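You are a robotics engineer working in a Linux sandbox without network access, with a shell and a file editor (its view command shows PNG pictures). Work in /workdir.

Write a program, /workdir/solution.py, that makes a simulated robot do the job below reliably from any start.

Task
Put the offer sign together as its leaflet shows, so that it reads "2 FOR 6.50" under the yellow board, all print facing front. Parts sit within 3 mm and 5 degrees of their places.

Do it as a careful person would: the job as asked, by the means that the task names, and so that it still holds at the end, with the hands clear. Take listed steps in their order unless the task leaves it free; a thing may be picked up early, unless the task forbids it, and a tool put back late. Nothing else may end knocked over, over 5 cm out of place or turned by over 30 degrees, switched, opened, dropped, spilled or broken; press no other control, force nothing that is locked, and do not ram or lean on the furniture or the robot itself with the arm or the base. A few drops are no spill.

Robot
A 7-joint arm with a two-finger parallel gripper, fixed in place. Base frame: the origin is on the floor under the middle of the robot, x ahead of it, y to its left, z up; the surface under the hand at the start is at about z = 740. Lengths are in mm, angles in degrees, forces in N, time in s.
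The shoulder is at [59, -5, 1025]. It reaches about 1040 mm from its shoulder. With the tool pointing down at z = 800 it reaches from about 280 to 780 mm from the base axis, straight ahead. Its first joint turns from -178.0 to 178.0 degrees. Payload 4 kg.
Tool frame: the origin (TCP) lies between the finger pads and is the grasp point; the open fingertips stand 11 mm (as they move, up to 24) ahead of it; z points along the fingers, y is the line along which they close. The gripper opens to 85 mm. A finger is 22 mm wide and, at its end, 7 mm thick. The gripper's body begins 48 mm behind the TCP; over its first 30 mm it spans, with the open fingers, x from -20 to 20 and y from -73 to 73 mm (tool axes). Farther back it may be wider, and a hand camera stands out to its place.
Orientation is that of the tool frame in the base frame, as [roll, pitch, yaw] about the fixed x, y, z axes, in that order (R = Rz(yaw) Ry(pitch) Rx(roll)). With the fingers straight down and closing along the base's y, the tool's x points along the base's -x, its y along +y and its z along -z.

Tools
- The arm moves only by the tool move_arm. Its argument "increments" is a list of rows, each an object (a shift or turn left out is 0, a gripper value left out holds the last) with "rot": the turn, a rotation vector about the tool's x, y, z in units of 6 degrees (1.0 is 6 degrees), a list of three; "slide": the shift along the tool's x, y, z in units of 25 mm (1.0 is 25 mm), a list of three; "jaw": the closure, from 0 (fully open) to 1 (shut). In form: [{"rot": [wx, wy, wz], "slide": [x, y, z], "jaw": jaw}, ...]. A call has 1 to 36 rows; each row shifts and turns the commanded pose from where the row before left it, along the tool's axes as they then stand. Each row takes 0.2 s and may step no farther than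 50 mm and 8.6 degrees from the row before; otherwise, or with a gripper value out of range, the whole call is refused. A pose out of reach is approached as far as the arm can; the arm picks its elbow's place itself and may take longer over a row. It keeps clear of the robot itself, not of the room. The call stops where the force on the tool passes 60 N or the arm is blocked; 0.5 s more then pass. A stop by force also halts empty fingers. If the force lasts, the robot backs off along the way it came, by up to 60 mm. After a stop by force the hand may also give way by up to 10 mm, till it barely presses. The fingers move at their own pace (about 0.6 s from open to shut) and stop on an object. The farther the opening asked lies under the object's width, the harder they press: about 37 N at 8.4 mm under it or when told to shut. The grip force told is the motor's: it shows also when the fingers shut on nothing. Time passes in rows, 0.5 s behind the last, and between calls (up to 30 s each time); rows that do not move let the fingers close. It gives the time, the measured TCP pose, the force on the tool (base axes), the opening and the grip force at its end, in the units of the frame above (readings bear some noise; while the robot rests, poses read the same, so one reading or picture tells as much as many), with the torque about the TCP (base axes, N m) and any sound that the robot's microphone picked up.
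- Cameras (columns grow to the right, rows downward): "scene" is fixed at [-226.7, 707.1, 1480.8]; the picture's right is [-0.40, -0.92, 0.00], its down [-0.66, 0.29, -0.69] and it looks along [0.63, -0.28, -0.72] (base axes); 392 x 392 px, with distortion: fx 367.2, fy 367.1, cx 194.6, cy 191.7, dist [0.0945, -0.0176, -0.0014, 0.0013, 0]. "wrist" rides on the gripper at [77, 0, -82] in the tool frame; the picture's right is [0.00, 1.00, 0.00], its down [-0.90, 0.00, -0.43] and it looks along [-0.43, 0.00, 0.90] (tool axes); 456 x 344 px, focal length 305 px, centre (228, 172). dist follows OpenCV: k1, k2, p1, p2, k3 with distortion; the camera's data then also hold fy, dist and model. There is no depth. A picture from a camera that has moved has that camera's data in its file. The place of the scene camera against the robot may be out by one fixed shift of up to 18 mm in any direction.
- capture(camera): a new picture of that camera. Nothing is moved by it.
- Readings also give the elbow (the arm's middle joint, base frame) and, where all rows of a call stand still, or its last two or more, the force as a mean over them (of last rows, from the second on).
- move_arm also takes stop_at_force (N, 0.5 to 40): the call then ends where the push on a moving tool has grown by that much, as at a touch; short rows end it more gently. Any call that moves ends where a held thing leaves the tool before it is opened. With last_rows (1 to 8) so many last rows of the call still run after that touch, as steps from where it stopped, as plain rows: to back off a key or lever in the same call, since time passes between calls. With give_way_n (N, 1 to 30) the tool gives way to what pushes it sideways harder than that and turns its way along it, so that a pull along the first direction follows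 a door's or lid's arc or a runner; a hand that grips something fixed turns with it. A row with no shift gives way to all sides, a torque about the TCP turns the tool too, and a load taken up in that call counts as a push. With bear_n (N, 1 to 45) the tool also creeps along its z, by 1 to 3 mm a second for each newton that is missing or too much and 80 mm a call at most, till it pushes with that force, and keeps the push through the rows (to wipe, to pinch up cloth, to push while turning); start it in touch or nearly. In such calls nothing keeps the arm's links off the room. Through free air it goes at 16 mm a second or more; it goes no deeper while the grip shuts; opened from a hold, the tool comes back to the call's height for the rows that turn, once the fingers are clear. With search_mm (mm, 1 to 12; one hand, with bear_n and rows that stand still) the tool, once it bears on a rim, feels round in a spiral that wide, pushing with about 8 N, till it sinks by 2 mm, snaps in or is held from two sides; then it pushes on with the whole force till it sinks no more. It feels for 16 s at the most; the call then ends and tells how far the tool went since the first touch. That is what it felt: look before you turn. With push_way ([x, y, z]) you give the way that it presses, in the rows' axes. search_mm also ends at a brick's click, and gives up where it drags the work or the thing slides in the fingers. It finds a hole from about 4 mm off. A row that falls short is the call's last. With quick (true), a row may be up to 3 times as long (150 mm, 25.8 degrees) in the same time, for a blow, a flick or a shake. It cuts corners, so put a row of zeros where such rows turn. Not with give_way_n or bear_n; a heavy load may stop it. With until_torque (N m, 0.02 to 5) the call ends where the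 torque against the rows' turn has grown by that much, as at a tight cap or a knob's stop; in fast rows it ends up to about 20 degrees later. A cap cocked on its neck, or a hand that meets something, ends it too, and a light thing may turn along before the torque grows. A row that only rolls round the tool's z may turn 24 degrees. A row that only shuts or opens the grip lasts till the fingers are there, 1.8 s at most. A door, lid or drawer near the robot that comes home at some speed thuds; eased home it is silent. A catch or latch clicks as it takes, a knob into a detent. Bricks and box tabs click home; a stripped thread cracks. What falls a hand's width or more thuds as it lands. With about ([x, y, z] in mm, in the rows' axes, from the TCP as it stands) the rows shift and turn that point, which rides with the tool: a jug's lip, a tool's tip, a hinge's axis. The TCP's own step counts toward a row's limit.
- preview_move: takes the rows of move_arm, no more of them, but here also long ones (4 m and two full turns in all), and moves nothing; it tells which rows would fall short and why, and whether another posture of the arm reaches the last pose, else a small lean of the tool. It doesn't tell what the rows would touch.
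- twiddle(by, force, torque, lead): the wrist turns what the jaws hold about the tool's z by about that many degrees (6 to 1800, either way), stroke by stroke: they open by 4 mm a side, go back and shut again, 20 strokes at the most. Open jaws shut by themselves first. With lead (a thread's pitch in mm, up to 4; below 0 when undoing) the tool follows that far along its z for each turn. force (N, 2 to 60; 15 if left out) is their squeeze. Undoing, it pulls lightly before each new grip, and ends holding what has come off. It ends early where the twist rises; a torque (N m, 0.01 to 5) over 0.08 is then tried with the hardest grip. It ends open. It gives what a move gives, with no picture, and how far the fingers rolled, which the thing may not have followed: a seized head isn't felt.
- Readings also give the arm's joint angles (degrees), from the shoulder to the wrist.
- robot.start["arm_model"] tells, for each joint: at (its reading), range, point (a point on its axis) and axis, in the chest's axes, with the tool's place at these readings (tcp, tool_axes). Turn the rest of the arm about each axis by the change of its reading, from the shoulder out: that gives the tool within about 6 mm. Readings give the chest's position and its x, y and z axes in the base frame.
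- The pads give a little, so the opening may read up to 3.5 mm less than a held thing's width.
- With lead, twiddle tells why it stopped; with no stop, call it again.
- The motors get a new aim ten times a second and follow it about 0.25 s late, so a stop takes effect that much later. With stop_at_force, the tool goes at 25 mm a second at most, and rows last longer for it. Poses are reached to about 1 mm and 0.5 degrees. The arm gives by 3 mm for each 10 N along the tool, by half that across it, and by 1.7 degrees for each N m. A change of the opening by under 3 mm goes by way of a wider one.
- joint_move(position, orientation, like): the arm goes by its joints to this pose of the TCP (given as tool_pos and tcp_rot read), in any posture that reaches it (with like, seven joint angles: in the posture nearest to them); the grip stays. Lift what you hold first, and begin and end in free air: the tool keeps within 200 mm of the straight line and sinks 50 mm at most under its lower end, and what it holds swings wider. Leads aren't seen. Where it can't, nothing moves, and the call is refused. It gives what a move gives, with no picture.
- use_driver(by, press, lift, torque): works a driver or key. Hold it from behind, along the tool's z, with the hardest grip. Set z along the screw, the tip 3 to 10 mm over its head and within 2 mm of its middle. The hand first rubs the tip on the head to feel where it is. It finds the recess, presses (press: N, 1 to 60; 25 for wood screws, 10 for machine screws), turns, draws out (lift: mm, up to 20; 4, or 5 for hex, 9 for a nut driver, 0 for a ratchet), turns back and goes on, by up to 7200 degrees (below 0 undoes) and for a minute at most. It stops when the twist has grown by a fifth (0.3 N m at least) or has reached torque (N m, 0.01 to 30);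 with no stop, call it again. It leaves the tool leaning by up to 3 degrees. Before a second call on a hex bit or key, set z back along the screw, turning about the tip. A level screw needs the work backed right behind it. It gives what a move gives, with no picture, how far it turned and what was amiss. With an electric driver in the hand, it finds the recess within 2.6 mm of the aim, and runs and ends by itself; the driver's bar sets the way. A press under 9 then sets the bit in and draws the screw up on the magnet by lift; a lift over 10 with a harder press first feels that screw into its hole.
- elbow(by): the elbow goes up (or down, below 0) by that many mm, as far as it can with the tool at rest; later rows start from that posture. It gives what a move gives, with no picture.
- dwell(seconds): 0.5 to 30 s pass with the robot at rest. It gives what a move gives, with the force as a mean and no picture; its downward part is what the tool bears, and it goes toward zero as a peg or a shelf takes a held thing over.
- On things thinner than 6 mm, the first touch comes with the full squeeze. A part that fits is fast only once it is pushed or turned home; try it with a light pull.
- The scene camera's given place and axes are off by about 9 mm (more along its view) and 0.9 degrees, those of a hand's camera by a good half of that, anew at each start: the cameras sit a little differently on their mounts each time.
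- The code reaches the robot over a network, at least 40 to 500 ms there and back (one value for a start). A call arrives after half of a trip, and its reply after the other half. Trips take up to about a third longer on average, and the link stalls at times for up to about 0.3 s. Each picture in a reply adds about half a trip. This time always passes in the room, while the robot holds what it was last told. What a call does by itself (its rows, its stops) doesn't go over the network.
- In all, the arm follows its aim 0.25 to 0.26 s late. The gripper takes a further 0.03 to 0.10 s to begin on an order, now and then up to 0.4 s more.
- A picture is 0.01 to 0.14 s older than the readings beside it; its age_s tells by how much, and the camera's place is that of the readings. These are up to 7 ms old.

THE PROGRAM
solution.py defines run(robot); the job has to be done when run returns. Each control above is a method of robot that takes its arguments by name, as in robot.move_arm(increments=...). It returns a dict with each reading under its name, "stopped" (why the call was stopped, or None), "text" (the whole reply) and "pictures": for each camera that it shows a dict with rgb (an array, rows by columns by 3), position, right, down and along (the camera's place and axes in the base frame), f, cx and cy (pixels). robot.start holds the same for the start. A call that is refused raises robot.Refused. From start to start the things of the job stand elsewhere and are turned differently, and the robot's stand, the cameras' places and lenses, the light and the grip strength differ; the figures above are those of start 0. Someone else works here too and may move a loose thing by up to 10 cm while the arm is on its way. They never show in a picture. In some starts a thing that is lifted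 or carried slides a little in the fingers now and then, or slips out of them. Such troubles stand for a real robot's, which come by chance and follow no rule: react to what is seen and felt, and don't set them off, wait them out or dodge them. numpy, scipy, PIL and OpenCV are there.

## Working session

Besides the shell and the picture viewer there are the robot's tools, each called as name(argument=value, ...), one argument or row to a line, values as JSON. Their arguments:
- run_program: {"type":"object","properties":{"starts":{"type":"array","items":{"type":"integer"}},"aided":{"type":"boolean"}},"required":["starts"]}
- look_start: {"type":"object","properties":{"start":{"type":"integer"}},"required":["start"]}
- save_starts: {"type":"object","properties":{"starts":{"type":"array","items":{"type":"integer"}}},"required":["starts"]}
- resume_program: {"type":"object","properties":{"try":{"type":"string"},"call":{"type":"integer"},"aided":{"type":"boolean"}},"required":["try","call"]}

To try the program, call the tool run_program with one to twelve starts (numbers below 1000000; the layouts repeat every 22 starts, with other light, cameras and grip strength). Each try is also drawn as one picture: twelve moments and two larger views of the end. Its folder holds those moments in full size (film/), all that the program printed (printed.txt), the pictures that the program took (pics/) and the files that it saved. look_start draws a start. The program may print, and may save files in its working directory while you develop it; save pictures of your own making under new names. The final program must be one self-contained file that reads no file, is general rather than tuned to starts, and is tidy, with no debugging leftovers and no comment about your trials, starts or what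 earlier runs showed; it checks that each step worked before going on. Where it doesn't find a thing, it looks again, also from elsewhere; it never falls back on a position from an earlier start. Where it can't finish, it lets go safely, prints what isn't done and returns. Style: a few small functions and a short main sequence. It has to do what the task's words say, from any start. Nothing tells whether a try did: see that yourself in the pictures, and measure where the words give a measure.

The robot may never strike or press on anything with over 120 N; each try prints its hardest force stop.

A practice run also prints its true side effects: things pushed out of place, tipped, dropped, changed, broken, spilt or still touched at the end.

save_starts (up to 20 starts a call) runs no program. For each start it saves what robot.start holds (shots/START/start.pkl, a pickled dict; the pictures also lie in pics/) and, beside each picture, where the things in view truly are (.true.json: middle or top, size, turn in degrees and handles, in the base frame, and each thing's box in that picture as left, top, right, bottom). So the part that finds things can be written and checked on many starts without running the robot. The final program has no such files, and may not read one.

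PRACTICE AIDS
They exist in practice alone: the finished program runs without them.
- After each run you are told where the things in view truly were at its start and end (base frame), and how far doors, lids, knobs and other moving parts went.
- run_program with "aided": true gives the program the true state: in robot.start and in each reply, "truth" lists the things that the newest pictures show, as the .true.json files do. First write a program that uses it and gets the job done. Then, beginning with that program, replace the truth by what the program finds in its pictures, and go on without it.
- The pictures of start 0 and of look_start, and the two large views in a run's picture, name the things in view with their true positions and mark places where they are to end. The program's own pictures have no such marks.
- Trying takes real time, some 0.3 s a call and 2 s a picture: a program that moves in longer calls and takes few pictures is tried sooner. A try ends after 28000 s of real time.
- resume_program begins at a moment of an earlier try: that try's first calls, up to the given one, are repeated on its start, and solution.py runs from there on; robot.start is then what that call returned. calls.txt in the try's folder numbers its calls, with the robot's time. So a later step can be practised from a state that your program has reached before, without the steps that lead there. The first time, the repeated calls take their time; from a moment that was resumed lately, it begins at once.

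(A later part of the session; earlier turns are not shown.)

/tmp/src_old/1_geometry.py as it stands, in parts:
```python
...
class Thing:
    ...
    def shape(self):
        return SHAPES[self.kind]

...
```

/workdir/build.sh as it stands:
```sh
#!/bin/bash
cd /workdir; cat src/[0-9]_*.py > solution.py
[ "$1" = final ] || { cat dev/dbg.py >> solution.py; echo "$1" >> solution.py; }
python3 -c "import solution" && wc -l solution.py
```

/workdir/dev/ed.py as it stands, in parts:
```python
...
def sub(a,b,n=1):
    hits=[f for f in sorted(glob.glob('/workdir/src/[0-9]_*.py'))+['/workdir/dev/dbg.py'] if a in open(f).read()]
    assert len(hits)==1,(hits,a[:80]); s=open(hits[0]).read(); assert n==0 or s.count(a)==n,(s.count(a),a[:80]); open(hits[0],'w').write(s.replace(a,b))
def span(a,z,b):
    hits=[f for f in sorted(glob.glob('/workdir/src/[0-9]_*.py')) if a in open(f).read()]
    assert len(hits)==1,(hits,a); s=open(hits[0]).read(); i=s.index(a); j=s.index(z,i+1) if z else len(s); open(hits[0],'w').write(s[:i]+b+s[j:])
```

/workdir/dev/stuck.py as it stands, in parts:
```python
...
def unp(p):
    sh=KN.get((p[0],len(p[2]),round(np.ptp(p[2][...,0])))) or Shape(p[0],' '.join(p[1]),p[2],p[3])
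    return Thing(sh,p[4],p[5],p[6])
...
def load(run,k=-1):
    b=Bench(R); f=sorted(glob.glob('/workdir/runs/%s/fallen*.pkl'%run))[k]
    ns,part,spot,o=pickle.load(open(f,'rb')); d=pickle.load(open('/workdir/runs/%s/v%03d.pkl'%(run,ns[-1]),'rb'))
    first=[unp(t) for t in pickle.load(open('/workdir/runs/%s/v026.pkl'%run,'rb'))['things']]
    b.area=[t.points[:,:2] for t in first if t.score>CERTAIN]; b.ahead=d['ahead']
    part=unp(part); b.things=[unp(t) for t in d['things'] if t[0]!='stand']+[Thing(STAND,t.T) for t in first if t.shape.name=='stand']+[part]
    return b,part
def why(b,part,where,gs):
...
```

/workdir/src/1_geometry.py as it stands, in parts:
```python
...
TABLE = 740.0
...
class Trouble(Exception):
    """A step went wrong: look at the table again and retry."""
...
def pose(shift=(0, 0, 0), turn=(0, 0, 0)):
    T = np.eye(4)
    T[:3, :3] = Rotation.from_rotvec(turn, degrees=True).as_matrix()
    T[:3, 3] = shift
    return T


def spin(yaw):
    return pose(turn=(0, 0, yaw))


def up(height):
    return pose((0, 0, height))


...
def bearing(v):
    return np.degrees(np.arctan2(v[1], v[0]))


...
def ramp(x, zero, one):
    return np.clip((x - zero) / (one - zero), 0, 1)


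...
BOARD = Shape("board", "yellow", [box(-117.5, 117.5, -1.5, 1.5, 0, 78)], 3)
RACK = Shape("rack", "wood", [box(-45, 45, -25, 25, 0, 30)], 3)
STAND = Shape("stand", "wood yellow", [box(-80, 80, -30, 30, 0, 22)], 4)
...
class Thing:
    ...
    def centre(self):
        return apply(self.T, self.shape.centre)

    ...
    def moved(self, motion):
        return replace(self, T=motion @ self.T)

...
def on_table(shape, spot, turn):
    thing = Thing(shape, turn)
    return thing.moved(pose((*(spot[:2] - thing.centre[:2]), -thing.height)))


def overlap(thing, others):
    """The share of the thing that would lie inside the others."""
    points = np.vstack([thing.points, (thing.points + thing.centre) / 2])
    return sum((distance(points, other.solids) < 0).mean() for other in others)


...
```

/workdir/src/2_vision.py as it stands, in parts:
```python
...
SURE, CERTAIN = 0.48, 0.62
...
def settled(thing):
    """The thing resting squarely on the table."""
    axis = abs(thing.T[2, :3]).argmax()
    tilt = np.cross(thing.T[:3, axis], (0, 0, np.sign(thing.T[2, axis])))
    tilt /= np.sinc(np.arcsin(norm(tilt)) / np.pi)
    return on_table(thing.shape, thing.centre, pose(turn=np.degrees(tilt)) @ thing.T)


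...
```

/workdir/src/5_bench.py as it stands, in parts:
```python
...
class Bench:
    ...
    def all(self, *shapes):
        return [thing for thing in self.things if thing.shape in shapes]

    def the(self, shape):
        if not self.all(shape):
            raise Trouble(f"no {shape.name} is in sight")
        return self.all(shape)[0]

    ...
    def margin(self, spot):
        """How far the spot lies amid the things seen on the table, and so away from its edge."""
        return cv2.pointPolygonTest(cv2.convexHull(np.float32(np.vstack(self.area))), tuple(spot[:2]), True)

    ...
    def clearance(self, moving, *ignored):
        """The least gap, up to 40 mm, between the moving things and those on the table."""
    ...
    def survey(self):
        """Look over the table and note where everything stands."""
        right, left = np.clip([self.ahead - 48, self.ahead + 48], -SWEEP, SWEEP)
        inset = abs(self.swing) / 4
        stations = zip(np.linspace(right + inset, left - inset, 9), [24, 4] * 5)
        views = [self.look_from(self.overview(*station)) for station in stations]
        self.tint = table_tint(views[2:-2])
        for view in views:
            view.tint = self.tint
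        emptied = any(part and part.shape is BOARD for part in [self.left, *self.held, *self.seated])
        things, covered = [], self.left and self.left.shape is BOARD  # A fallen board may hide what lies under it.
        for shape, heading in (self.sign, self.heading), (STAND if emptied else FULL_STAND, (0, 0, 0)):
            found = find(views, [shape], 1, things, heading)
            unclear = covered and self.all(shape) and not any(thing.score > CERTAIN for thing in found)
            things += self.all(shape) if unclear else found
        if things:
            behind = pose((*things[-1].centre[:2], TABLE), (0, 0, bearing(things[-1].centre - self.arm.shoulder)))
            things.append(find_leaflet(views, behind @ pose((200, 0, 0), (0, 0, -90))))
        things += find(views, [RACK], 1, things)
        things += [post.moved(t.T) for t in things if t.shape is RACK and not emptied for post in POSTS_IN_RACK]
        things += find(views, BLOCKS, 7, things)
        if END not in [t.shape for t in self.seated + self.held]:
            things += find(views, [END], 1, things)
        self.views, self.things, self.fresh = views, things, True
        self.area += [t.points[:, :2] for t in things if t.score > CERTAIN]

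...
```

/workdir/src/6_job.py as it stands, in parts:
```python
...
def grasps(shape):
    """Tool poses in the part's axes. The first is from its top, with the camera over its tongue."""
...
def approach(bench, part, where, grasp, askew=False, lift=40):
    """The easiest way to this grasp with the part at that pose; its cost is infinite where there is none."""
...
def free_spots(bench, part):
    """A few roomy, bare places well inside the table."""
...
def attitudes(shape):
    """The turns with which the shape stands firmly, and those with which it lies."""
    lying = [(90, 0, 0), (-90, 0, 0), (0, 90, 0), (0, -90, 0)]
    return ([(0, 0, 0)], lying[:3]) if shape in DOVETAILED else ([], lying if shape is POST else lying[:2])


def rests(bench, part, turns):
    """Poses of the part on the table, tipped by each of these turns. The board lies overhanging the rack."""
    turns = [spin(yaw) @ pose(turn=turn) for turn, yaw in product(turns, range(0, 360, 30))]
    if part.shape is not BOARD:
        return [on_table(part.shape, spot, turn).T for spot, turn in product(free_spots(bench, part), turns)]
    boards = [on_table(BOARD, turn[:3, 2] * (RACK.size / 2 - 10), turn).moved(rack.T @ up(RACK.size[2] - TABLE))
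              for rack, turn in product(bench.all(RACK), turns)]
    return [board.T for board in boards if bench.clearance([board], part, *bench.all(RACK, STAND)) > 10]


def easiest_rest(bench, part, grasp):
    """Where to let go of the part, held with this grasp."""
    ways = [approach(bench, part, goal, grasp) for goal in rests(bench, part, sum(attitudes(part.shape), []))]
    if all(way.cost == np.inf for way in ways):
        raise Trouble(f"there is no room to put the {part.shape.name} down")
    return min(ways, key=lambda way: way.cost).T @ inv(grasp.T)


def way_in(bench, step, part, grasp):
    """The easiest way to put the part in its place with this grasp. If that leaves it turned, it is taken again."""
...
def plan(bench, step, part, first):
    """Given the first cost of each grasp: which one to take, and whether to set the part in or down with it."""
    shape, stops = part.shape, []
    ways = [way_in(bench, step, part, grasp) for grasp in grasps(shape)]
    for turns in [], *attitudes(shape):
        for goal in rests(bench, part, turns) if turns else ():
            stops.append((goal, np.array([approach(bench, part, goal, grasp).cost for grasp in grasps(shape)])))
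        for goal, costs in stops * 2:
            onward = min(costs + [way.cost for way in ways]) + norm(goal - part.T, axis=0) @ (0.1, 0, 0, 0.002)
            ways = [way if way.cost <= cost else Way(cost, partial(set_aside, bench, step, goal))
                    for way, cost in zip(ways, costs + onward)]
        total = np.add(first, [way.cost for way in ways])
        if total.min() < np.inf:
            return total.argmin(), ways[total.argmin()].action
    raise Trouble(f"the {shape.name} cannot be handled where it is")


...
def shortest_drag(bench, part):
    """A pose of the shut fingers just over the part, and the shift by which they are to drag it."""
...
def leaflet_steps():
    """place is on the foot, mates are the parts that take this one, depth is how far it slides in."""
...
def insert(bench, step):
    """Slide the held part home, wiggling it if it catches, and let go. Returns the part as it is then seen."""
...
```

```bash
cd /workdir && sed -n 283,308p src/6_job.py; grep -n -A12 "^def on_table\|^def settled\|^def patches\|^def colour_mask" src/*.py; grep -n "^RACK\|^STAND\|^FULL_STAND\|^BOARD\|^PLATE\|^LEAFLET" -A2 src/1_geometry.py; nproc
```

```text
    """Grip the part, after a last look. For the thin edge of a lying board the fingertips go right to the table."""
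    arm, aim = bench.arm, inv(part.T) @ way.T
    arm.grip(way.opening)
    bench.travel(way.T @ BACK)
    span = (0, 3, 0, 0, 0, 0.3) if part.shape is BOARD and part.upright else flat(3, 3)
    part = bench.measure(bench.snap(), part, span, pose(part.centre) @ spin(bearing(part.T[:, 0])))
    arm.go(part.T @ aim, stop_at_force=4)
    if part.shape is BOARD and hand_at(way.T, grasp.width).height < 1.5:
        arm.move(up(1 - hand_at(way.T, way.opening).height) @ part.T @ aim, step=1, stop_at_force=3)
    arm.grip(0)
    if not grasp.width - 2.5 < arm.opening < way.opening - 4:
        raise Trouble(f"the fingers missed the {part.shape.name}")
    off = inv(arm.tool) @ part.T @ grasp.T
    bench.update(part)
    bench.held = [replace(part, T=pose(off[:3, 3] * (1, 0, 1), turn_of(off) * (0, 1, 0)) @ inv(grasp.T))]
    bench.grasp, bench.before, bench.fresh = grasp, list(bench.things), False


def drags(bench, part, normal, heading):
    """Paths that slide the part to where the fingers can get at it, the shortest first."""
    for length, turn in product(range(30, 211, 30), range(0, 360, 45)):
        along = spin(heading + turn)[:3, 0]
        along[2] = max(-along @ normal / normal[2], 0)
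        path = [pose(along * way) for way in range(0, length + 1, 15)]
        end = part.moved(path[-2])
        end = settled(end) if bench.clearance([settled(end)], part) > 0 else end
src/1_geometry.py:253:def on_table(shape, spot, turn):
src/1_geometry.py-254-    thing = Thing(shape, turn)
src/1_geometry.py-255-    return thing.moved(pose((*(spot[:2] - thing.centre[:2]), -thing.height)))
src/1_geometry.py-256-
src/1_geometry.py-257-
src/1_geometry.py-258-def overlap(thing, others):
src/1_geometry.py-259-    """The share of the thing that would lie inside the others."""
src/1_geometry.py-260-    points = np.vstack([thing.points, (thing.points + thing.centre) / 2])
src/1_geometry.py-261-    return sum((distance(points, other.solids) < 0).mean() for other in others)
src/1_geometry.py-262-
src/1_geometry.py-263-
src/1_geometry.py-264-def hand_at(T, opening=OPEN):
src/1_geometry.py-265-    return Thing(hand_shape(round(min(opening, OPEN))), T)
--
src/2_vision.py:195:def colour_mask(view, shape, others):
src/2_vision.py-196-    """+1 where the picture has the shape's colours, -1 where it has not, 0 where something hides it."""
src/2_vision.py-197-    mask = np.minimum(sum(view.masks[colour] for colour in shape.colours), 1)
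src/2_vision.py-198-    if shape in (*BLOCKS, BOARD):
src/2_vision.py-199-        outlines, _ = cv2.findContours(np.uint8(mask > 0.5), cv2.RETR_EXTERNAL, cv2.CHAIN_APPROX_NONE)
src/2_vision.py-200-        filled = cv2.drawContours(np.zeros_like(mask), outlines, -1, 1, cv2.FILLED)
src/2_vision.py-201-        mask = np.maximum(mask, cv2.erode(filled, np.ones((3, 3))))
src/2_vision.py-202-    return np.float32((2 * mask - 1) * view.free * np.prod([1 - view.cover(t.solids) for t in others], axis=0))
src/2_vision.py-203-
src/2_vision.py-204-
src/2_vision.py-205-def coloured(views, thing):
src/2_vision.py-206-    """Whether most of the thing shows its own colour."""
src/2_vision.py-207-    inner = (thing.points + thing.centre) / 2
--
src/2_vision.py:236:def settled(thing):
src/2_vision.py-237-    """The thing resting squarely on the table."""
src/2_vision.py-238-    axis = abs(thing.T[2, :3]).argmax()
src/2_vision.py-239-    tilt = np.cross(thing.T[:3, axis], (0, 0, np.sign(thing.T[2, axis])))
src/2_vision.py-240-    tilt /= np.sinc(np.arcsin(norm(tilt)) / np.pi)
src/2_vision.py-241-    return on_table(thing.shape, thing.centre, pose(turn=np.degrees(tilt)) @ thing.T)
src/2_vision.py-242-
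src/2_vision.py-243-
src/2_vision.py-244-def explain_fallen(masks, shape, spot, others):
src/2_vision.py-245-    """The pose, any way up, of a thing near this spot that best explains several pictures."""
src/2_vision.py-246-    def refined(guess, reaches):
src/2_vision.py-247-        return fit(guess, views, pose(guess.centre), (5, 5, 5, 8, 8, 8), others, reaches)
src/2_vision.py-248-
--
src/2_vision.py:266:def patches(masks, shape, near):
src/2_vision.py-267-    """Places where the views agree on the shape's colour, the likeliest first."""
src/2_vision.py-268-    grid = np.mgrid[-360:361:5, -360:361:5, 3:132:8].T + (*near[:2], TABLE)
src/2_vision.py-269-    votes = np.array([[sample(mask, view.project(level)) for level in grid] for view, mask in masks.items()])
src/2_vision.py-270-    filled = np.maximum(votes.sum(0) / (abs(votes).sum(0) + 1), 0)
src/2_vision.py-271-    sigma = np.median(shape.size) / 15
src/2_vision.py-272-    blobs = np.array([blur(level, sigma) - blur(level, 4 * sigma) for level in filled])
src/2_vision.py-273-    blobs /= 1 + (norm((grid - near)[..., :2], axis=-1) / 200) ** 2
src/2_vision.py-274-    peaks = (blobs == maximum_filter(blobs, (21, 13, 13))) & (blobs > 0.08)
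src/2_vision.py-275-    return grid[peaks][np.argsort(-blobs[peaks])]
src/2_vision.py-276-
src/2_vision.py-277-
src/2_vision.py-278-def detect(view, shapes, others=()):
198:PLATE = Shape("foot", "black red", [box(-138.8, 138.8, -36, 36, 0, 12), *both(box(-138.8, 138.8, 12, 36, 12, 17)),
199-                                    box(131, 138.8, -12, 12, 12, 17), box(-138.8, -131, -12, 12, 12, 17)], 3)
200-TENON = 9.8
--
205:BOARD = Shape("board", "yellow", [box(-117.5, 117.5, -1.5, 1.5, 0, 78)], 3)
206:RACK = Shape("rack", "wood", [box(-45, 45, -25, 25, 0, 30)], 3)
207:STAND = Shape("stand", "wood yellow", [box(-80, 80, -30, 30, 0, 22)], 4)
208:LEAFLET = Shape("leaflet", "white", [prism(rect(-210, 210, -96.5, -90), 0, 265, rect(-210, 210, 90, 96.5))], 7)
209-DOWN = pose(turn=(180, 0, 0))
210-SQUARE_TURNS = [pose(turn=turn) for turn in Rotation.create_group("O").as_rotvec(degrees=True)]
--
269:BOARD_IN_STAND = Thing(BOARD, up(6))
270-POSTS_IN_RACK = [Thing(POST, pose((x, 0, 6), (0, 0, -90))) for x in (-26, 26)]
271-FOOT, FULL_STAND = joined(PLATE, TOWER_ON_FOOT), joined(STAND, BOARD_IN_STAND)
2
```

```bash
cd /workdir && cat > dev/st2.py <<'E'
import sys; sys.path.insert(0,'dev')
from stuck import *
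import time
step=list(leaflet_steps())[-1]
for run in sys.argv[1:]:
    b,part=load(run); gs=grasps(BOARD); t=time.time()
    b.sign=[t for t in b.things if t.shape.name=='foot'][0].shape
    first=np.array([approach(b,part,part.T,g).cost for g in gs]); ok=np.where(first<np.inf)[0]
    print(run,part.centre,part.text,bearing(part.T[:,0]),len(gs),'first',[(round(gs[i].width),gs[i].T[:3,3].round().tolist(),gs[i].T[:3,2].round(2).tolist()) for i in ok])
    fin=np.array([way_in(b,step,part,g).cost for g in gs]); print(' final',(fin<np.inf).sum())
    turns=[spin(yaw)@pose(turn=turn) for turn,yaw in product(attitudes(BOARD)[1],range(0,360,30))]
    rack=b.the(RACK)
    for turn in turns:
        bd=on_table(BOARD, turn[:3, 2] * (RACK.size / 2 - 10), turn).moved(rack.T @ up(RACK.size[2] - TABLE))
        c=np.array([approach(b,part,bd.T,g).cost if first[i]<np.inf or fin[i]<np.inf else np.inf for i,g in enumerate(gs)])
        print('   ',round(bearing(bd.T[:,2])),bd.T[2,1].round(),'clear %.0f'%b.clearance([bd],part,*b.all(RACK,STAND)),'in %.1f out %.1f'%((c+first).min(),(c+fin).min()))
    print(time.time()-t)
E
python3 dev/st2.py 052_start619 052_start628 052_start631
```

```text
052_start619 [208.   593.15 741.5 ] None -61.11016340634413 426 first [(78, [0.0, -12.0, 39.0], [0.0, 1.0, -0.0]), (78, [-0.0, -12.0, 39.0], [0.0, 1.0, 0.0]), (78, [-45.0, -12.0, 39.0], [0.0, 1.0, -0.0]), (78, [-45.0, -12.0, 39.0], [0.0, 1.0, 0.0]), (78, [45.0, -12.0, 39.0], [0.0, 1.0, -0.0]), (78, [45.0, -12.0, 39.0], [0.0, 1.0, 0.0])]
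 final 106
    47 1.0 clear 40 in inf out inf
    77 1.0 clear 16 in inf out inf
    107 1.0 clear 7 in inf out inf
    137 1.0 clear -3 in inf out 9.1
    167 1.0 clear -7 in inf out 11.5
    -163 1.0 clear 11 in inf out inf
    -133 1.0 clear 30 in inf out inf
    -103 1.0 clear 5 in inf out 9.9
    -73 1.0 clear -1 in inf out 8.7
    -43 1.0 clear -6 in inf out 9.8
    -13 1.0 clear 11 in inf out inf
    17 1.0 clear 30 in inf out inf
    -133 -1.0 clear 30 in 5.1 out inf
    -103 -1.0 clear 5 in 5.1 out 9.2
    -73 -1.0 clear -1 in 6.4 out 9.2
    -43 -1.0 clear -6 in 6.0 out 10.5
    -13 -1.0 clear 11 in 5.7 out inf
    17 -1.0 clear 30 in inf out inf
    47 -1.0 clear 40 in inf out inf
    77 -1.0 clear 16 in 5.0 out inf
    107 -1.0 clear 7 in 5.0 out inf
    137 -1.0 clear -3 in 5.1 out 9.7
    167 -1.0 clear -7 in 5.1 out 12.2
    -163 -1.0 clear 11 in 5.1 out inf
2.6736412048339844
052_start628 [181.59 531.37 741.5 ] None -50.0583913110845 426 first [(78, [-45.0, -12.0, 39.0], [0.0, 1.0, -0.0]), (78, [-45.0, -12.0, 39.0], [0.0, 1.0, 0.0])]
 final 106
    38 1.0 clear 30 in inf out inf
    68 1.0 clear 13 in inf out inf
    98 1.0 clear -3 in inf out inf
    128 1.0 clear -2 in inf out inf
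    158 1.0 clear -3 in inf out inf
    -172 1.0 clear -6 in inf out inf
    -142 1.0 clear 25 in inf out inf
    -112 1.0 clear 2 in inf out 12.3
    -82 1.0 clear 9 in inf out 9.4
    -52 1.0 clear -7 in inf out 8.5
    -22 1.0 clear -10 in inf out 10.6
    8 1.0 clear 1 in inf out inf
    -142 -1.0 clear 25 in 6.6 out inf
    -112 -1.0 clear 2 in 5.8 out 12.5
    -82 -1.0 clear 9 in 5.8 out 9.1
    -52 -1.0 clear -7 in 6.1 out 8.5
    -22 -1.0 clear -10 in 6.6 out 10.3
    8 -1.0 clear 1 in 6.6 out inf
    38 -1.0 clear 30 in 6.6 out inf
    68 -1.0 clear 13 in 5.8 out inf
    98 -1.0 clear -3 in 5.8 out inf
    128 -1.0 clear -2 in 6.2 out inf
    158 -1.0 clear -3 in 6.6 out inf
    -172 -1.0 clear -6 in 6.6 out inf
2.7151856422424316
052_start631 [303.97 626.8  741.5 ] None 129.3356366260035 426 first [(78, [-45.0, 12.0, 39.0], [0.0, -1.0, 0.0]), (78, [-45.0, 12.0, 39.0], [0.0, -1.0, -0.0])]
 final 106
    20 1.0 clear 5 in inf out inf
    50 1.0 clear 34 in 6.6 out inf
    80 1.0 clear 12 in 6.6 out inf
    110 1.0 clear -2 in 6.1 out inf
    140 1.0 clear 4 in 5.8 out 9.2
    170 1.0 clear -1 in 5.8 out inf
    -160 1.0 clear -8 in 6.6 out inf
    -130 1.0 clear 6 in 6.6 out inf
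    -100 1.0 clear -2 in inf out 11.3
    -70 1.0 clear -7 in inf out 8.3
    -40 1.0 clear -1 in 5.8 out 9.4
    -10 1.0 clear -6 in 6.6 out 9.9
    -160 -1.0 clear -8 in inf out inf
    -130 -1.0 clear 6 in inf out inf
    -100 -1.0 clear -2 in inf out 9.7
    -70 -1.0 clear -7 in inf out 8.3
    -40 -1.0 clear -1 in inf out 8.7
    -10 -1.0 clear -6 in inf out 11.6
    20 -1.0 clear 5 in inf out inf
    50 -1.0 clear 34 in inf out inf
    80 -1.0 clear 12 in inf out inf
    110 -1.0 clear -2 in inf out inf
    140 -1.0 clear 4 in inf out 9.9
    170 -1.0 clear -1 in inf out inf
2.9784841537475586
```

```bash
cd /workdir && cat > dev/st3.py <<'E'
import sys; sys.path.insert(0,'dev')
from stuck import *
for run in sys.argv[1:]:
  for f in sorted(glob.glob('/workdir/runs/%s/fallen*.pkl'%run))[:4]:
    ns,part,spot,o=pickle.load(open(f,'rb')); part=unp(part); o=[unp(t) for t in o]
    print(run,ns,part.centre,part.score,[(t.shape.name,t.centre.round().tolist(),round(overlap(part,[t]),2)) for t in o if overlap(part,[t])>0])
E
python3 dev/st3.py 052_start627 052_start629 052_start615; ls runs/052_start627 | head -20; cat runs/052_start627/printed.txt
```

```text
052_start627 [83, 84, 85, 86] [282.49 621.72 757.02] 0.7466709657276475 [('stand', [304.0, 590.0, 751.0], np.float64(0.34))]
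052_start627 [98, 99, 100, 101] [282.4  621.91 756.97] 0.7162178738861728 [('stand', [304.0, 590.0, 751.0], np.float64(0.34))]
052_start627 [113, 114, 115, 116] [282.46 621.71 757.29] 0.7455534291022721 [('stand', [304.0, 590.0, 751.0], np.float64(0.32))]
052_start627 [128, 129, 130, 131] [282.59 621.58 757.23] 0.7426024648636027 [('stand', [304.0, 590.0, 751.0], np.float64(0.36))]
052_start629 [88, 89, 90, 91] [344.13 691.82 754.65] 0.7403491350295672 []
052_start629 [93, 94, 95, 96] [317.32 651.37 754.94] 0.8024786796518149 [('stand', [301.0, 653.0, 751.0], np.float64(0.4))]
052_start629 [99, 100, 101, 102] [317.3  651.63 755.11] 0.7533100569289479 [('stand', [301.0, 653.0, 751.0], np.float64(0.31))]
052_start629 [114, 115, 116, 117] [317.15 651.41 754.76] 0.7785062142336352 [('stand', [301.0, 653.0, 751.0], np.float64(0.4))]
052_start615 [86, 87, 88, 89] [438.7  658.85 719.25] 0.6109268601441608 [('stand', [411.0, 644.0, 751.0], np.float64(0.11)), ('leaflet', [566.0, 693.0, 872.0], np.float64(0.02))]
052_start615 [102, 103, 104, 105] [438.45 660.07 721.48] 0.5255855831885969 [('stand', [411.0, 644.0, 751.0], np.float64(0.12)), ('leaflet', [568.0, 695.0, 872.0], np.float64(0.03))]
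052_start615 [118, 119, 120, 121] [442.96 673.95 758.6 ] 0.7473727452761566 [('leaflet', [569.0, 741.0, 872.0], np.float64(0.04))]
052_start615 [123, 124, 125, 126] [392.33 637.6  764.84] 0.8590402276781285 []
calls.txt
fallen086.pkl
fallen101.pkl
fallen116.pkl
fallen131.pkl
fallen146.pkl
film
film.png
fits.pkl
log.txt
pics
printed.txt
solution.py
v001.pkl
v002.pkl
v003.pkl
v004.pkl
v005.pkl
v006.pkl
v007.pkl
Setback: the arm stopped on its way (INJECTED the held thing left the tool).
Setback: no stand is in sight.
Setback: no stand is in sight.
Setback: no stand is in sight.
Setback: no stand is in sight.
Setback: no stand is in sight.
Not in place: ['board']. Reason: no stand is in sight.
```

```bash
cd /workdir && grep -n "CERTAIN =\|SURE" src/2_vision.py | head -3; cat > dev/st2.py <<'E'
import sys; sys.path.insert(0,'dev')
from stuck import *
import time
step=list(leaflet_steps())[-1]
for run in sys.argv[1:]:
    b,part=load(run); gs=grasps(BOARD); t=time.time()
    b.sign=[t for t in b.things if t.shape.name=='foot'][0].shape
    first=np.array([approach(b,part,part.T,g).cost for g in gs]); ok=np.where(first<np.inf)[0]
    print(run,[(t.shape.name,t.centre.round().tolist()) for t in b.things])
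    fin=np.array([way_in(b,step,part,g).cost for g in gs]); print(' final',(fin<np.inf).sum())
    turns=[spin(yaw)@pose(turn=turn) for turn,yaw in product(attitudes(BOARD)[1],range(0,360,30))]
    for rack in b.all(RACK,STAND):
     for turn,slide in product(turns,(0,-0.6,0.6)):
        bd=on_table(BOARD, np.clip(turn[:3, 2]+slide*turn[:3,0],-1,1) * (rack.shape.size / 2 - 10), turn).moved(rack.T @ up(rack.shape.size[2] - TABLE))
        c=np.array([approach(b,part,bd.T,g).cost if first[i]<np.inf or fin[i]<np.inf else np.inf for i,g in enumerate(gs)])
        if (c+first).min()+(c+fin).min()<np.inf:
          print('   ',rack.shape.name,slide,round(bearing(bd.T[:,2])),bd.T[2,1].round(),[(t.shape.name,round(b.clearance([bd],*[u for u in b.things if u is not t]))) for t in b.things if t is not part and t is not rack and b.clearance([bd],*[u for u in b.things if u is not t])<15],'in %.1f out %.1f'%((c+first).min(),(c+fin).min()))
    print(time.time()-t)
E
python3 dev/st2.py 052_start619 052_start628 052_start631
```

```text
4:SURE, CERTAIN = 0.48, 0.62
307:                          if thing.score > SURE and thing.T[:3, 0] @ heading >= 0]
052_start619 [('leaflet', [740.0, 614.0, 872.0]), ('rack', [668.0, 382.0, 755.0]), ('block', [590.0, 316.0, 765.0]), ('block', [211.0, 457.0, 765.0]), ('foot', [426.0, 431.0, 808.0]), ('stand', [493.0, 530.0, 751.0]), ('board', [208.0, 593.0, 742.0])]
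 final 106
    rack 0 -103 -1.0 [('block', 5), ('foot', 13)] in 5.1 out 9.2
    rack -0.6 -103 -1.0 [('block', 1), ('foot', 15)] in 6.4 out 8.7
    rack 0.6 -103 -1.0 [('block', 10), ('foot', 13)] in 5.1 out 10.0
    rack 0 -73 -1.0 [('block', -1), ('foot', 13)] in 6.4 out 9.2
    rack -0.6 -73 -1.0 [('block', -7)] in 6.4 out 8.9
    rack 0.6 -73 -1.0 [('block', -1), ('foot', 13)] in 5.1 out 9.2
    rack 0 -43 -1.0 [('block', -6)] in 6.0 out 10.5
    rack -0.6 -43 -1.0 [('leaflet', 11), ('block', -6)] in 6.4 out 10.6
    rack 0.6 -43 -1.0 [('block', -6)] in 5.7 out 10.2
    rack 0 137 -1.0 [('block', -3), ('foot', 10)] in 5.1 out 9.7
    rack -0.6 137 -1.0 [('block', -3), ('foot', 5)] in 5.0 out 10.0
    rack 0.6 137 -1.0 [('leaflet', 12), ('block', -4), ('foot', 13)] in 5.8 out 9.8
    rack 0 167 -1.0 [('block', -7)] in 5.1 out 12.2
    rack -0.6 167 -1.0 [('block', -11)] in 5.1 out 12.2
    rack 0.6 167 -1.0 [('block', -7)] in 5.1 out 11.9
6.298637390136719
052_start628 [('leaflet', [534.0, 752.0, 872.0]), ('rack', [533.0, 468.0, 755.0]), ('block', [483.0, 351.0, 765.0]), ('block', [134.0, 479.0, 765.0]), ('foot', [316.0, 533.0, 808.0]), ('stand', [385.0, 629.0, 751.0]), ('board', [182.0, 531.0, 742.0])]
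 final 106
    rack 0 -112 -1.0 [('foot', 2)] in 5.8 out 12.5
    rack -0.6 -112 -1.0 [('foot', 9)] in 5.8 out 11.4
    rack 0.6 -112 -1.0 [('foot', 2), ('stand', 13)] in 6.2 out 12.5
    rack 0 -82 -1.0 [('block', 13), ('foot', 9)] in 5.8 out 9.1
    rack -0.6 -82 -1.0 [('block', 13), ('foot', 13)] in 5.8 out 8.8
    rack 0.6 -82 -1.0 [('foot', 1)] in 6.2 out 9.2
    rack 0 -52 -1.0 [('leaflet', 7), ('block', -7)] in 6.1 out 8.5
    rack 0.6 -52 -1.0 [('leaflet', 7), ('block', -2)] in 6.6 out 8.5
    rack 0 -22 -1.0 [('leaflet', -2), ('block', -10)] in 6.6 out 10.3
    rack 0.6 -22 -1.0 [('leaflet', -1), ('block', -9)] in 6.6 out 10.1
6.186769008636475
052_start631 [('leaflet', [501.0, 813.0, 872.0]), ('rack', [471.0, 466.0, 755.0]), ('block', [447.0, 386.0, 765.0]), ('block', [121.0, 535.0, 765.0]), ('foot', [257.0, 534.0, 808.0]), ('stand', [394.0, 666.0, 751.0]), ('board', [304.0, 627.0, 742.0])]
 final 106
    rack 0 140 1.0 [('block', 4), ('foot', 7)] in 5.8 out 9.2
    rack -0.6 140 1.0 [('block', 4), ('foot', 6)] in 5.8 out 9.5
    rack 0.6 140 1.0 [('block', -1), ('foot', 12)] in 6.1 out 9.3
    rack 0.6 170 1.0 [('block', -1), ('stand', 8)] in 6.2 out 11.7
    rack -0.6 -100 1.0 [('block', 2), ('foot', -3)] in 6.6 out 11.6
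    rack 0 -40 1.0 [('block', -1)] in 5.8 out 9.4
    rack -0.6 -40 1.0 [('block', -1)] in 5.8 out 8.8
    rack 0.6 -40 1.0 [('block', -1)] in 6.2 out 9.1
    rack 0 -10 1.0 [('block', -6)] in 6.6 out 9.9
    rack 0.6 -10 1.0 [('block', -1)] in 6.2 out 11.2
6.636932134628296
```

```bash
cd /workdir && cat > /tmp/e.py <<'E'
exec(open('dev/ed.py').read())
span('def rests(bench, part, turns):','def easiest_rest(','''def room(bench, part, goal):
    """The gap between the part, put at this pose, and all things but its holders."""
    return bench.clearance([Thing(part.shape, goal)], part, *bench.all(RACK, STAND))


def rests(bench, part, turns):
    """Poses of the part on the table, tipped by each of these turns. The board lies overhanging the rack."""
    yaws = range(0, 360, 15 if part.shape is BOARD else 30)
    turns = [spin(yaw) @ pose(turn=turn) for turn, yaw in product(turns, yaws)]
    if part.shape is not BOARD:
        return [on_table(part.shape, spot, turn).T for spot, turn in product(free_spots(bench, part), turns)]
    goals = []
    for rack, turn, slide in product(bench.all(RACK), turns, (-0.5, 0.5)):
        spot = np.clip(turn[:3, 2] + slide * turn[:3, 0], -1, 1) * (RACK.size / 2 - 10)
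        goals.append(rack.T @ up(RACK.size[2] - TABLE) @ on_table(BOARD, spot, turn).T)
    return [goal for goal in goals if room(bench, part, goal) > 2]


''')
sub('''            stops.append((goal, np.array([approach(bench, part, goal, grasp).cost for grasp in grasps(shape)])))
''','''            costs = np.array([approach(bench, part, goal, grasp).cost for grasp in grasps(shape)])
            stops.append((goal, costs + 3 * ramp(room(bench, part, goal), 12, 0)))
''')
E
cat dev/ed.py; python3 /tmp/e.py; sed -n '/^def room/,/^def way_in/p' src/6_job.py; grep -n "room" src/*.py
```

```text
import glob
def sub(a,b,n=1):
    hits=[f for f in sorted(glob.glob('/workdir/src/[0-9]_*.py'))+['/workdir/dev/dbg.py'] if a in open(f).read()]
    assert len(hits)==1,(hits,a[:80]); s=open(hits[0]).read(); assert n==0 or s.count(a)==n,(s.count(a),a[:80]); open(hits[0],'w').write(s.replace(a,b))
def span(a,z,b):
    hits=[f for f in sorted(glob.glob('/workdir/src/[0-9]_*.py')) if a in open(f).read()]
    assert len(hits)==1,(hits,a); s=open(hits[0]).read(); i=s.index(a); j=s.index(z,i+1) if z else len(s); open(hits[0],'w').write(s[:i]+b+s[j:])
def room(bench, part, goal):
    """The gap between the part, put at this pose, and all things but its holders."""
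    return bench.clearance([Thing(part.shape, goal)], part, *bench.all(RACK, STAND))


def rests(bench, part, turns):
    """Poses of the part on the table, tipped by each of these turns. The board lies overhanging the rack."""
    yaws = range(0, 360, 15 if part.shape is BOARD else 30)
    turns = [spin(yaw) @ pose(turn=turn) for turn, yaw in product(turns, yaws)]
    if part.shape is not BOARD:
        return [on_table(part.shape, spot, turn).T for spot, turn in product(free_spots(bench, part), turns)]
    goals = []
    for rack, turn, slide in product(bench.all(RACK), turns, (-0.5, 0.5)):
        spot = np.clip(turn[:3, 2] + slide * turn[:3, 0], -1, 1) * (RACK.size / 2 - 10)
        goals.append(rack.T @ up(RACK.size[2] - TABLE) @ on_table(BOARD, spot, turn).T)
    return [goal for goal in goals if room(bench, part, goal) > 2]


def easiest_rest(bench, part, grasp):
    """Where to let go of the part, held with this grasp."""
    ways = [approach(bench, part, goal, grasp) for goal in rests(bench, part, sum(attitudes(part.shape), []))]
    if all(way.cost == np.inf for way in ways):
        raise Trouble(f"there is no room to put the {part.shape.name} down")
    return min(ways, key=lambda way: way.cost).T @ inv(grasp.T)


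def way_in(bench, step, part, grasp):
src/6_job.py:210:    """A few roomy, bare places well inside the table."""
src/6_job.py:217:        margin, room = bench.margin(spot), norm(others - spot[:2], axis=1).min()
src/6_job.py:220:        if margin > 25 and bare > 0.8 * seen and room > patch.max() + 5:
src/6_job.py:221:            rated.append((min(room, 100) + min(margin, 60) / 2 - norm(spot - part.centre) / 20, tuple(spot)))
src/6_job.py:234:def room(bench, part, goal):
src/6_job.py:249:    return [goal for goal in goals if room(bench, part, goal) > 2]
src/6_job.py:256:        raise Trouble(f"there is no room to put the {part.shape.name} down")
src/6_job.py:280:            stops.append((goal, costs + 3 * ramp(room(bench, part, goal), 12, 0)))
```

```bash
cd /workdir && cat > /tmp/e.py <<'E'
exec(open('dev/ed.py').read())
span('def room(bench, part, goal):','def rests(','''def crowding(bench, part, goal):
    """A cost for how near the part, put at this pose, comes to anything but the holders."""
    gap = bench.clearance([Thing(part.shape, goal)], part, *bench.all(RACK, STAND))
    return 3 * ramp(gap, 12, 0) if gap > 2 else np.inf


''')
sub("if room(bench, part, goal) > 2]","if crowding(bench, part, goal) < np.inf]")
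sub("costs + 3 * ramp(room(bench, part, goal), 12, 0)","costs + crowding(bench, part, goal)")
sub("    return min(ways, key=lambda way: way.cost).T @ inv(grasp.T)\n","""    return min(goals, key=lambda way: way.cost + crowding(bench, part, way.T)).T
""")
sub('''    if all(way.cost == np.inf for way in ways):
        raise Trouble(f"there is no room''','''    goals = [way._replace(T=way.T @ inv(grasp.T)) for way in ways if way.cost < np.inf]
    if not goals:
        raise Trouble(f"there is no room''')
sub("not any(thing.score > CERTAIN for thing in found)","not any(thing.score > 0.72 for thing in found)")
E
python3 /tmp/e.py; ./build.sh final; cat > dev/st2.py <<'E'
import sys; sys.path.insert(0,'dev')
from stuck import *
import time
step=list(leaflet_steps())[-1]
for run in sys.argv[1:]:
    k=-1
    if ':' in run: run,k=run.split(':'); k=int(k)
    b,part=load(run,k); gs=grasps(BOARD); t=time.time()
    b.sign=[t for t in b.things if t.shape.name=='foot'][0].shape
    first=np.array([approach(b,part,part.T,g).cost for g in gs])
    print(run,part.centre,part.T[2,:3],'%.2f'%part.score,why(b,part,part.T,gs),[(t.shape.name,round(b.clearance([part],*[u for u in b.things if u is not t]),1)) for t in b.things if t is not part],'margin %.0f'%b.margin(part.centre))
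    try:
        if first.min()<np.inf:
            i,a=plan(b,step,part,first); print('  ',a.func.__name__, b.clearance([Thing(BOARD,a.args[2])],part,*b.all(RACK,STAND)) if len(a.args)>2 else '', crowding(b,part,easiest_rest(b,part,gs[i])))
        elif min(approach(b,part,part.T,g,True).cost for g in gs)<np.inf: print('   askew')
        else: T,s=shortest_drag(b,part); print('  push',T[:3,3],s)
    except Trouble as e: print('  ',e)
    print('  ',time.time()-t)
E
python3 dev/st2.py 052_start619 052_start628 052_start631 052_start627 052_start629:0 052_start630 052_start632 052_start615
```

```text
1559 solution.py
052_start619 [208.   593.15 741.5 ] [ 0. -1. -0.] 0.82 {'w78 low': 136, 'w78 gap True': 6} [('leaflet', 40), ('rack', 40), ('block', 40), ('block', np.float64(-0.4)), ('foot', np.float64(4.2)), ('stand', 40)] margin 31
   set_aside 16.456546770344517 0.0
   10.555789232254028
052_start628 [181.59 531.37 741.5 ] [ 0. -1.  0.] 0.82 {'w78 low': 136, 'w78 gap False': 4, 'w78 gap True': 2} [('leaflet', 40), ('rack', 40), ('block', 40), ('block', np.float64(13.3)), ('foot', np.float64(17.7)), ('stand', 40)] margin 63
   set_aside 12.723625383030367 0.0
   11.60172152519226
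052_start631 [303.97 626.8  741.5 ] [0. 1. 0.] 0.87 {'w78 low': 136, 'w78 gap False': 4, 'w78 gap True': 2} [('leaflet', 40), ('rack', 40), ('block', 40), ('block', 40), ('foot', np.float64(13.3)), ('stand', np.float64(12.8))] margin 120
   set_aside 4.991754579628136 0.0
   7.885417938232422
052_start627 [282.61 621.84 757.33] [ 0.   -0.93  0.36] 0.80 {'w78 low': 142} [('leaflet', 40), ('rack', 40), ('block', 40), ('block', 40), ('foot', np.float64(18.4)), ('stand', np.float64(1.8))] margin 83
  push [282.23 621.46 787.41] [30.   -0.18  0.  ]
   0.9164268970489502
052_start629 [344.13 691.82 754.65] [ 0.   -0.95 -0.31] 0.74 {'w78 low': 142} [('leaflet', np.float64(4.6)), ('rack', 40), ('block', 40), ('block', 40), ('foot', 40), ('stand', np.float64(0.1))] margin -26
  push [338.98 686.17 783.33] [-60.6  -66.54   0.  ]
   1.4221374988555908
052_start630 [317.98 649.81 741.5 ] [ 0. -1.  0.] 0.84 {'w78 low': 136, 'w78 gap False': 4, 'w78 reach': 2} [('leaflet', 40), ('rack', 40), ('block', 40), ('block', 40), ('foot', np.float64(11.3)), ('stand', np.float64(-2.2))] margin 102
   the fingers cannot get at the board
   1.3015310764312744
052_start632 [ 299.88 -523.27  770.  ] [0.   0.69 0.72] 0.78 {'w3 reach': 103, 'w78 low': 124, 'w3 gap False': 7} [('leaflet', 40), ('rack', 40), ('block', 40), ('block', 40), ('foot', np.float64(-0.3)), ('stand', np.float64(0.4))] margin 128
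   the fingers cannot get at the board
   4.670351266860962
052_start615 [429.08 680.88 741.5 ] [-0. -1.  0.] 0.79 {'w78 low': 136, 'w78 reach': 6} [('leaflet', np.float64(4.4)), ('rack', 40), ('block', 40), ('block', 40), ('foot', 40), ('stand', np.float64(-3.0))] margin -9
   the fingers cannot get at the board
   0.6828534603118896
```

```bash
cd /workdir && cat > dev/st4.py <<'E'
import sys; sys.path.insert(0,'dev')
from stuck import *
import matplotlib; matplotlib.use('Agg'); import matplotlib.pyplot as plt
E
cat > dev/st4.py <<'E'
import sys; sys.path.insert(0,'dev')
from stuck import *
ims=[]
for run in sys.argv[1:]:
    k=-1
    if ':' in run: run,k=run.split(':'); k=int(k)
    bench,part=load(run,k); print(run)
    level, _, steep = np.argsort(abs(part.T[2, :3]))
    normal, heading = part.T[:3, steep] * np.sign(part.T[2, steep]), bearing(part.T[:, level])
    for turn in range(0,360,45):
      out=[]
      for length in range(30,241,30):
        along = spin(heading + turn)[:3, 0]
        along[2] = max(-along @ normal / normal[2], 0)
        path = [pose(along * way) for way in range(0, length + 1, 15)]
        end = part.moved(path[-2])
        end = settled(end) if bench.clearance([settled(end)], part) > 0 else end
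        out.append('m%d c%d g%d'%(bench.margin(end.centre),bench.clearance([part.moved(shift) for shift in path], part),sum(approach(bench, part, end.T, grasp).cost < np.inf for grasp in grasps(part.shape))))
      print('  ',round(heading+turn)%360,' | '.join(out))
    im=np.full((500,500,3),255,np.uint8); c=part.centre[:2]
    for t in bench.things:
        for p in t.points:
            q=((p[:2]-c)*0.7+250).astype(int); cv2.circle(im,(int(q[0]),int(500-q[1])),1,(0,200,255) if t is part else (80,80,int(min(255,(p[2]-740)*2))),-1)
    q=((bench.arm.shoulder[:2]-c)*0.3+250).astype(int); cv2.line(im,(250,250),(int(q[0]),int(500-q[1])),(255,0,0),1)
    ims.append(im)
cv2.imwrite('/tmp/top.png',np.hstack(ims))
E
python3 dev/st4.py 052_start630 052_start632 052_start615; grep -n -A22 "def reaches" src/4_arm.py;  awk '/STEP board/{f=1} f' runs/052_start630/log.txt | grep -E "FALLEN|TROUBLE|PLAN|PICKED|PUSH" | cut -c1-200 | head -8;  awk '/STEP board/{f=1} f' runs/052_start615/log.txt | grep -E "FALLEN|TROUBLE|PLAN|PICKED|PUSH" | cut -c1-200 | head -18
```

```text
052_start630
   301 m103 c-2 g0 | m105 c-2 g0 | m107 c-3 g0 | m109 c-3 g0 | m111 c-3 g0 | m113 c-3 g0 | m114 c-3 g0 | m90 c-3 g0
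   346 m92 c-3 g0 | m72 c-3 g0 | m52 c-3 g2 | m33 c-3 g2 | m13 c-3 g2 | m-6 c-3 g0 | m-25 c-3 g0 | m-45 c-3 g0
   31 m86 c-3 g0 | m57 c-3 g0 | m27 c-3 g0 | m-2 c-3 g0 | m-32 c-3 g0 | m-62 c-3 g0 | m-92 c-3 g0 | m-122 c-3 g0
   76 m90 c-3 g0 | m67 c-3 g0 | m45 c-3 g0 | m21 c-3 g0 | m-7 c-3 g0 | m-37 c-3 g0 | m-66 c-3 g0 | m-95 c-3 g0
   121 m100 c-2 g0 | m98 c-2 g0 | m83 c-2 g0 | m67 c-2 g0 | m50 c-2 g0 | m34 c-2 g0 | m18 c-2 g0 | m-10 c-2 g0
   166 m111 c-3 g0 | m131 c-3 g0 | m139 c-3 g0 | m132 c-3 g0 | m108 c-3 g0 | m84 c-3 g0 | m60 c-3 g0 | m36 c-3 g1
   211 m116 c-3 g0 | m146 c-3 g0 | m166 c-3 g0 | m137 c-3 g0 | m107 c-3 g0 | m77 c-3 g0 | m48 c-3 g4 | m18 c-3 g6
   256 m113 c-3 g0 | m135 c-3 g0 | m158 c-3 g0 | m156 c-3 g0 | m132 c-3 g1 | m107 c-3 g0 | m82 c-3 g0 | m54 c-3 g2
052_start632
   222 m129 c0 g84 | m131 c0 g80 | m132 c0 g75 | m125 c0 g67 | m117 c-2 g71 | m110 c-2 g67 | m98 c-2 g58 | m86 c-2 g62
   267 m118 c-8 g99 | m98 c-8 g87 | m79 c-8 g114 | m60 c-8 g112 | m34 c-8 g112 | m9 c-8 g110 | m-16 c-8 g107 | m-42 c-8 g101
   312 m112 c-6 g107 | m82 c-6 g96 | m53 c-6 g112 | m23 c-6 g112 | m-6 c-6 g112 | m-36 c-6 g110 | m-66 c-6 g110 | m-96 c-6 g108
   357 m116 c-8 g103 | m93 c-8 g82 | m70 c-8 g112 | m47 c-8 g112 | m24 c-8 g112 | m1 c-8 g111 | m-21 c-8 g111 | m-44 c-8 g110
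   42 m126 c0 g82 | m123 c0 g74 | m107 c0 g76 | m84 c0 g69 | m62 c0 g74 | m39 c0 g82 | m16 c0 g89 | m-5 c0 g103
   87 m137 c-8 g0 | m119 c-8 g0 | m89 c-8 g6 | m59 c-8 g38 | m29 c-8 g104 | m0 c-8 g112 | m-29 c-8 g111 | m-59 c-9 g13
   132 m142 c-5 g0 | m135 c-5 g0 | m107 c-5 g44 | m77 c-5 g112 | m47 c-5 g112 | m17 c-5 g29 | m-12 c-5 g92 | m-42 c-5 g112
   177 m139 c-4 g0 | m149 c-8 g0 | m128 c-8 g0 | m107 c-8 g52 | m85 c-8 g103 | m64 c-8 g111 | m42 c-8 g111 | m21 c-8 g111
052_start615
   220 m6 c-3 g0 | m36 c-3 g2 | m66 c-3 g0 | m96 c-3 g0 | m126 c-3 g0 | m156 c-3 g0 | m142 c-3 g0 | m112 c-3 g0
   265 m2 c-3 g0 | m24 c-3 g0 | m45 c-3 g0 | m67 c-3 g0 | m84 c-3 g0 | m96 c-3 g0 | m109 c-3 g0 | m105 c-3 g0
   310 m-8 c-3 g0 | m-7 c-3 g0 | m-6 c-3 g0 | m-8 c-3 g0 | m-19 c-3 g0 | m-29 c-3 g0 | m-39 c-3 g0 | m-50 c-3 g0
   355 m-19 c-3 g0 | m-39 c-3 g0 | m-60 c-3 g0 | m-80 c-3 g0 | m-101 c-3 g0 | m-124 c-3 g0 | m-149 c-3 g0 | m-176 c-3 g0
   40 m-23 c-3 g0 | m-53 c-3 g0 | m-83 c-3 g0 | m-113 c-3 g0 | m-143 c-3 g0 | m-173 c-3 g0 | m-203 c-3 g0 | m-233 c-3 g0
   85 m-19 c-3 g0 | m-41 c-3 g0 | m-63 c-3 g0 | m-85 c-3 g0 | m-110 c-3 g0 | m-137 c-3 g0 | m-165 c-3 g0 | m-194 c-3 g0
   130 m-9 c-3 g0 | m-10 c-3 g0 | m-14 c-3 g0 | m-27 c-3 g0 | m-41 c-3 g0 | m-54 c-3 g0 | m-68 c-3 g0 | m-81 c-3 g0
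   175 m1 c-3 g0 | m22 c-3 g0 | m42 c-3 g0 | m52 c-3 g0 | m61 c-3 g0 | m71 c-3 g0 | m75 c-3 g0 | m57 c-3 g1
46:    def reaches(self, T):
47-        """Whether the pose is within the joints' ranges, with the wrist bent downward."""
48-        wrist, (elbow, forearm) = self.wrist(T), self.posture(T)
49-        downward = np.cross(unit(np.cross((0, 0, 1), wrist)), forearm)
50-        return (norm(wrist) <= REACH and norm(wrist[:2]) > 240 and elbow > 40 and abs(self.last_joint(T)) < 167
51-                and -0.35 < T[:3, 2] @ forearm < 0.9 and T[:3, 2] @ downward > 0.25)
52-
53-    def raised(self, T, z):
54-        """The pose lifted to that height, and drawn in as far as the arm's reach demands."""
55-        T = up(max(z - T[2, 3], 0)) @ T
56-        wrist = self.wrist(T)
57-        excess = norm(wrist[:2]) - np.sqrt(max(REACH ** 2 - wrist[2] ** 2, 0))
58-        return pose(-max(excess, 0) * unit(wrist * (1, 1, 0))) @ T
59-
60-    def between(self, start, goal, step):
61-        """Poses from start to goal, rolling the way that the last joint allows."""
62-        def numbers(T, joint):
63-            roll, around = bearing((T[0, 0] - T[1, 1], T[1, 0] + T[0, 1])), bearing(self.wrist(T)) + joint
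64-            return np.r_[T[:3, 3], turn_of(T @ DOWN @ spin(-roll)), around + wrap(roll - around)]
65-
66-        now = self.reply["joint angles"][6] if np.allclose(start, self.aim) else 0
67-        first, last = now + wrap(self.last_joint(start) - now), self.last_joint(goal)
68-        if abs(wrap(last - first)) < 25:
  PLAN board [380.1 683.6 746. ] [ -0.6   0.3 -56.3] w3 c2.0 -> insert joint 0
  PICKED board grasp [ 2.8 -0.  71.6] [  -0. -171.   -0.] skew [ 0.  -1.8  0.1] [-9. -0.  0.] w 2.8 39.2
TROUBLE the arm stopped on its way (INJECTED the held thing left the tool) call 290
  FALLEN board 0.85 pics [83, 84, 85, 86] [317.81 649.85 741.5 ] up [ 0. -1. -0.]
TROUBLE the fingers cannot get at the board call 329
  FALLEN board 0.86 pics [99, 100, 101, 102] [318.09 649.69 741.5 ] up [ 0. -1. -0.]
TROUBLE the fingers cannot get at the board call 368
  FALLEN board 0.85 pics [115, 116, 117, 118] [317.81 649.81 741.5 ] up [-0. -1.  0.]
  PLAN board [410.5 643.5 746. ] [ -0.5   0.2 -48.4] w3 c1.2 -> insert joint 0
  PICKED board grasp [ 4.6 -0.  71.2] [  -0. -165.   -0.] skew [-0.  0.  0.] [-0. -0.  0.] w 2.9 22.4
TROUBLE the arm stopped on its way (INJECTED the held thing left the tool) call 313
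  FALLEN board 0.61 pics [86, 87, 88, 89] [438.7  658.85 719.25] up [-0.38  0.86 -0.33]
TROUBLE the fingers cannot get at the board call 354
  FALLEN board 0.53 pics [102, 103, 104, 105] [438.45 660.07 721.48] up [0.36 0.87 0.34]
TROUBLE the fingers cannot get at the board call 394
  FALLEN board 0.75 pics [118, 119, 120, 121] [442.96 673.95 758.6 ] up [ 0.03 -0.95 -0.3 ]
  PUSH [436.7 669.5 787.3] [ 77.  150.3  26.5] [-48.69 -35.07   0.  ]
  FALLEN board 0.86 pics [123, 124, 125, 126] [392.33 637.6  764.84] up [-0. -1.  0.]
  PLAN board [363.8 611.  765. ] [-84.7  36.7 -36.7] w78 c3.1 -> set_aside [502.8 398.2 771.5] [-88.8 -17.2  17.2]
TROUBLE the fingers missed the board call 465
  FALLEN board 0.83 pics [140, 141, 142, 143] [388.6  636.24 764.6 ] up [0. 1. 0.]
  PLAN board [359.6 610.1 764.8] [-84.5  37.5 -37.4] w78 c2.5 -> set_aside [502.5 398.3 771.5] [-88.8 -17.2  17.2]
TROUBLE the fingers missed the board call 509
  FALLEN board 0.79 pics [157, 158, 159, 160] [429.08 680.88 741.5 ] up [-0. -1.  0.]
TROUBLE no stand is in sight call 543
TROUBLE no stand is in sight call 543
```

View /tmp/top.png

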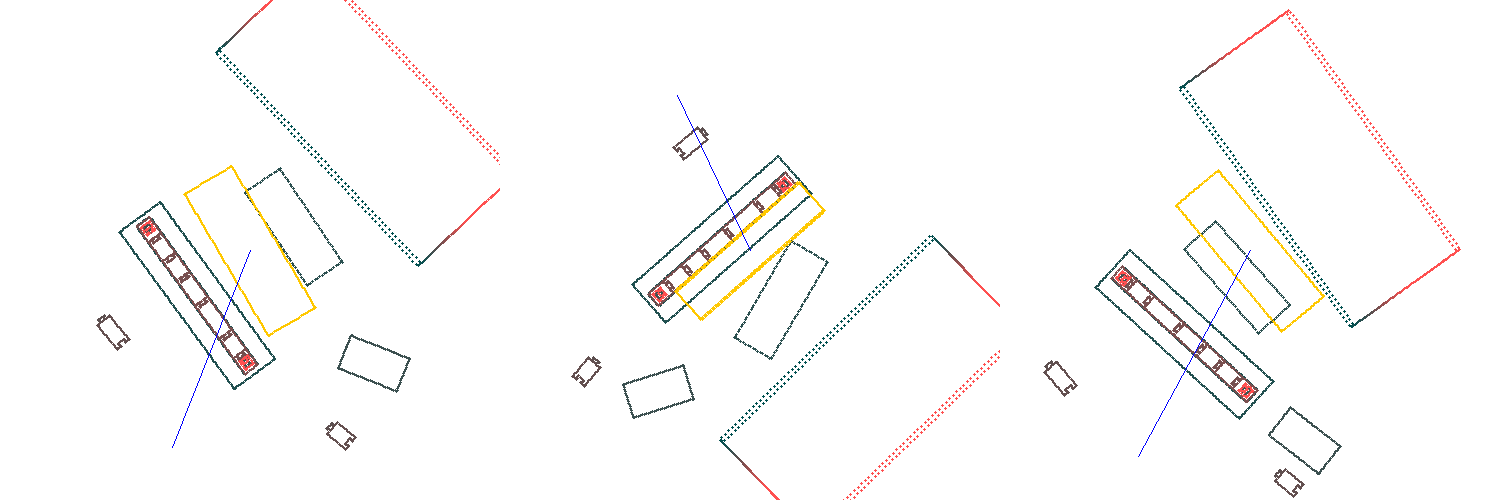

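```bash
cd /workdir && cat > /tmp/e.py <<'E'
exec(open('dev/ed.py').read())
sub("SURE, CERTAIN = 0.48, 0.62","SURE, CERTAIN, PLAIN = 0.48, 0.62, 0.72")
sub("thing.score > 0.72 for","thing.score > PLAIN for")
E
grep -n "PLAIN" src/*.py; python3 /tmp/e.py; ./build.sh final; grep -n "development\|pickle\|open(\|truth\|_p(" solution.py; awk 'length>120' solution.py; python3 -c "import solution"; python3 -m pyflakes solution.py 2>/dev/null; cp -r src bak/src_053; sed -n 1,8p src/2_vision.py
```

```text
1559 solution.py
# ---------------------------------------------------------------- seeing

CAMERA = pose((77, 0, -81.6), (0, -25.5, 0)) @ spin(90)
SURE, CERTAIN, PLAIN = 0.48, 0.62, 0.72
Edges = namedtuple("Edges", "points pixels normals lengths")


def blur(image, sigma):
```

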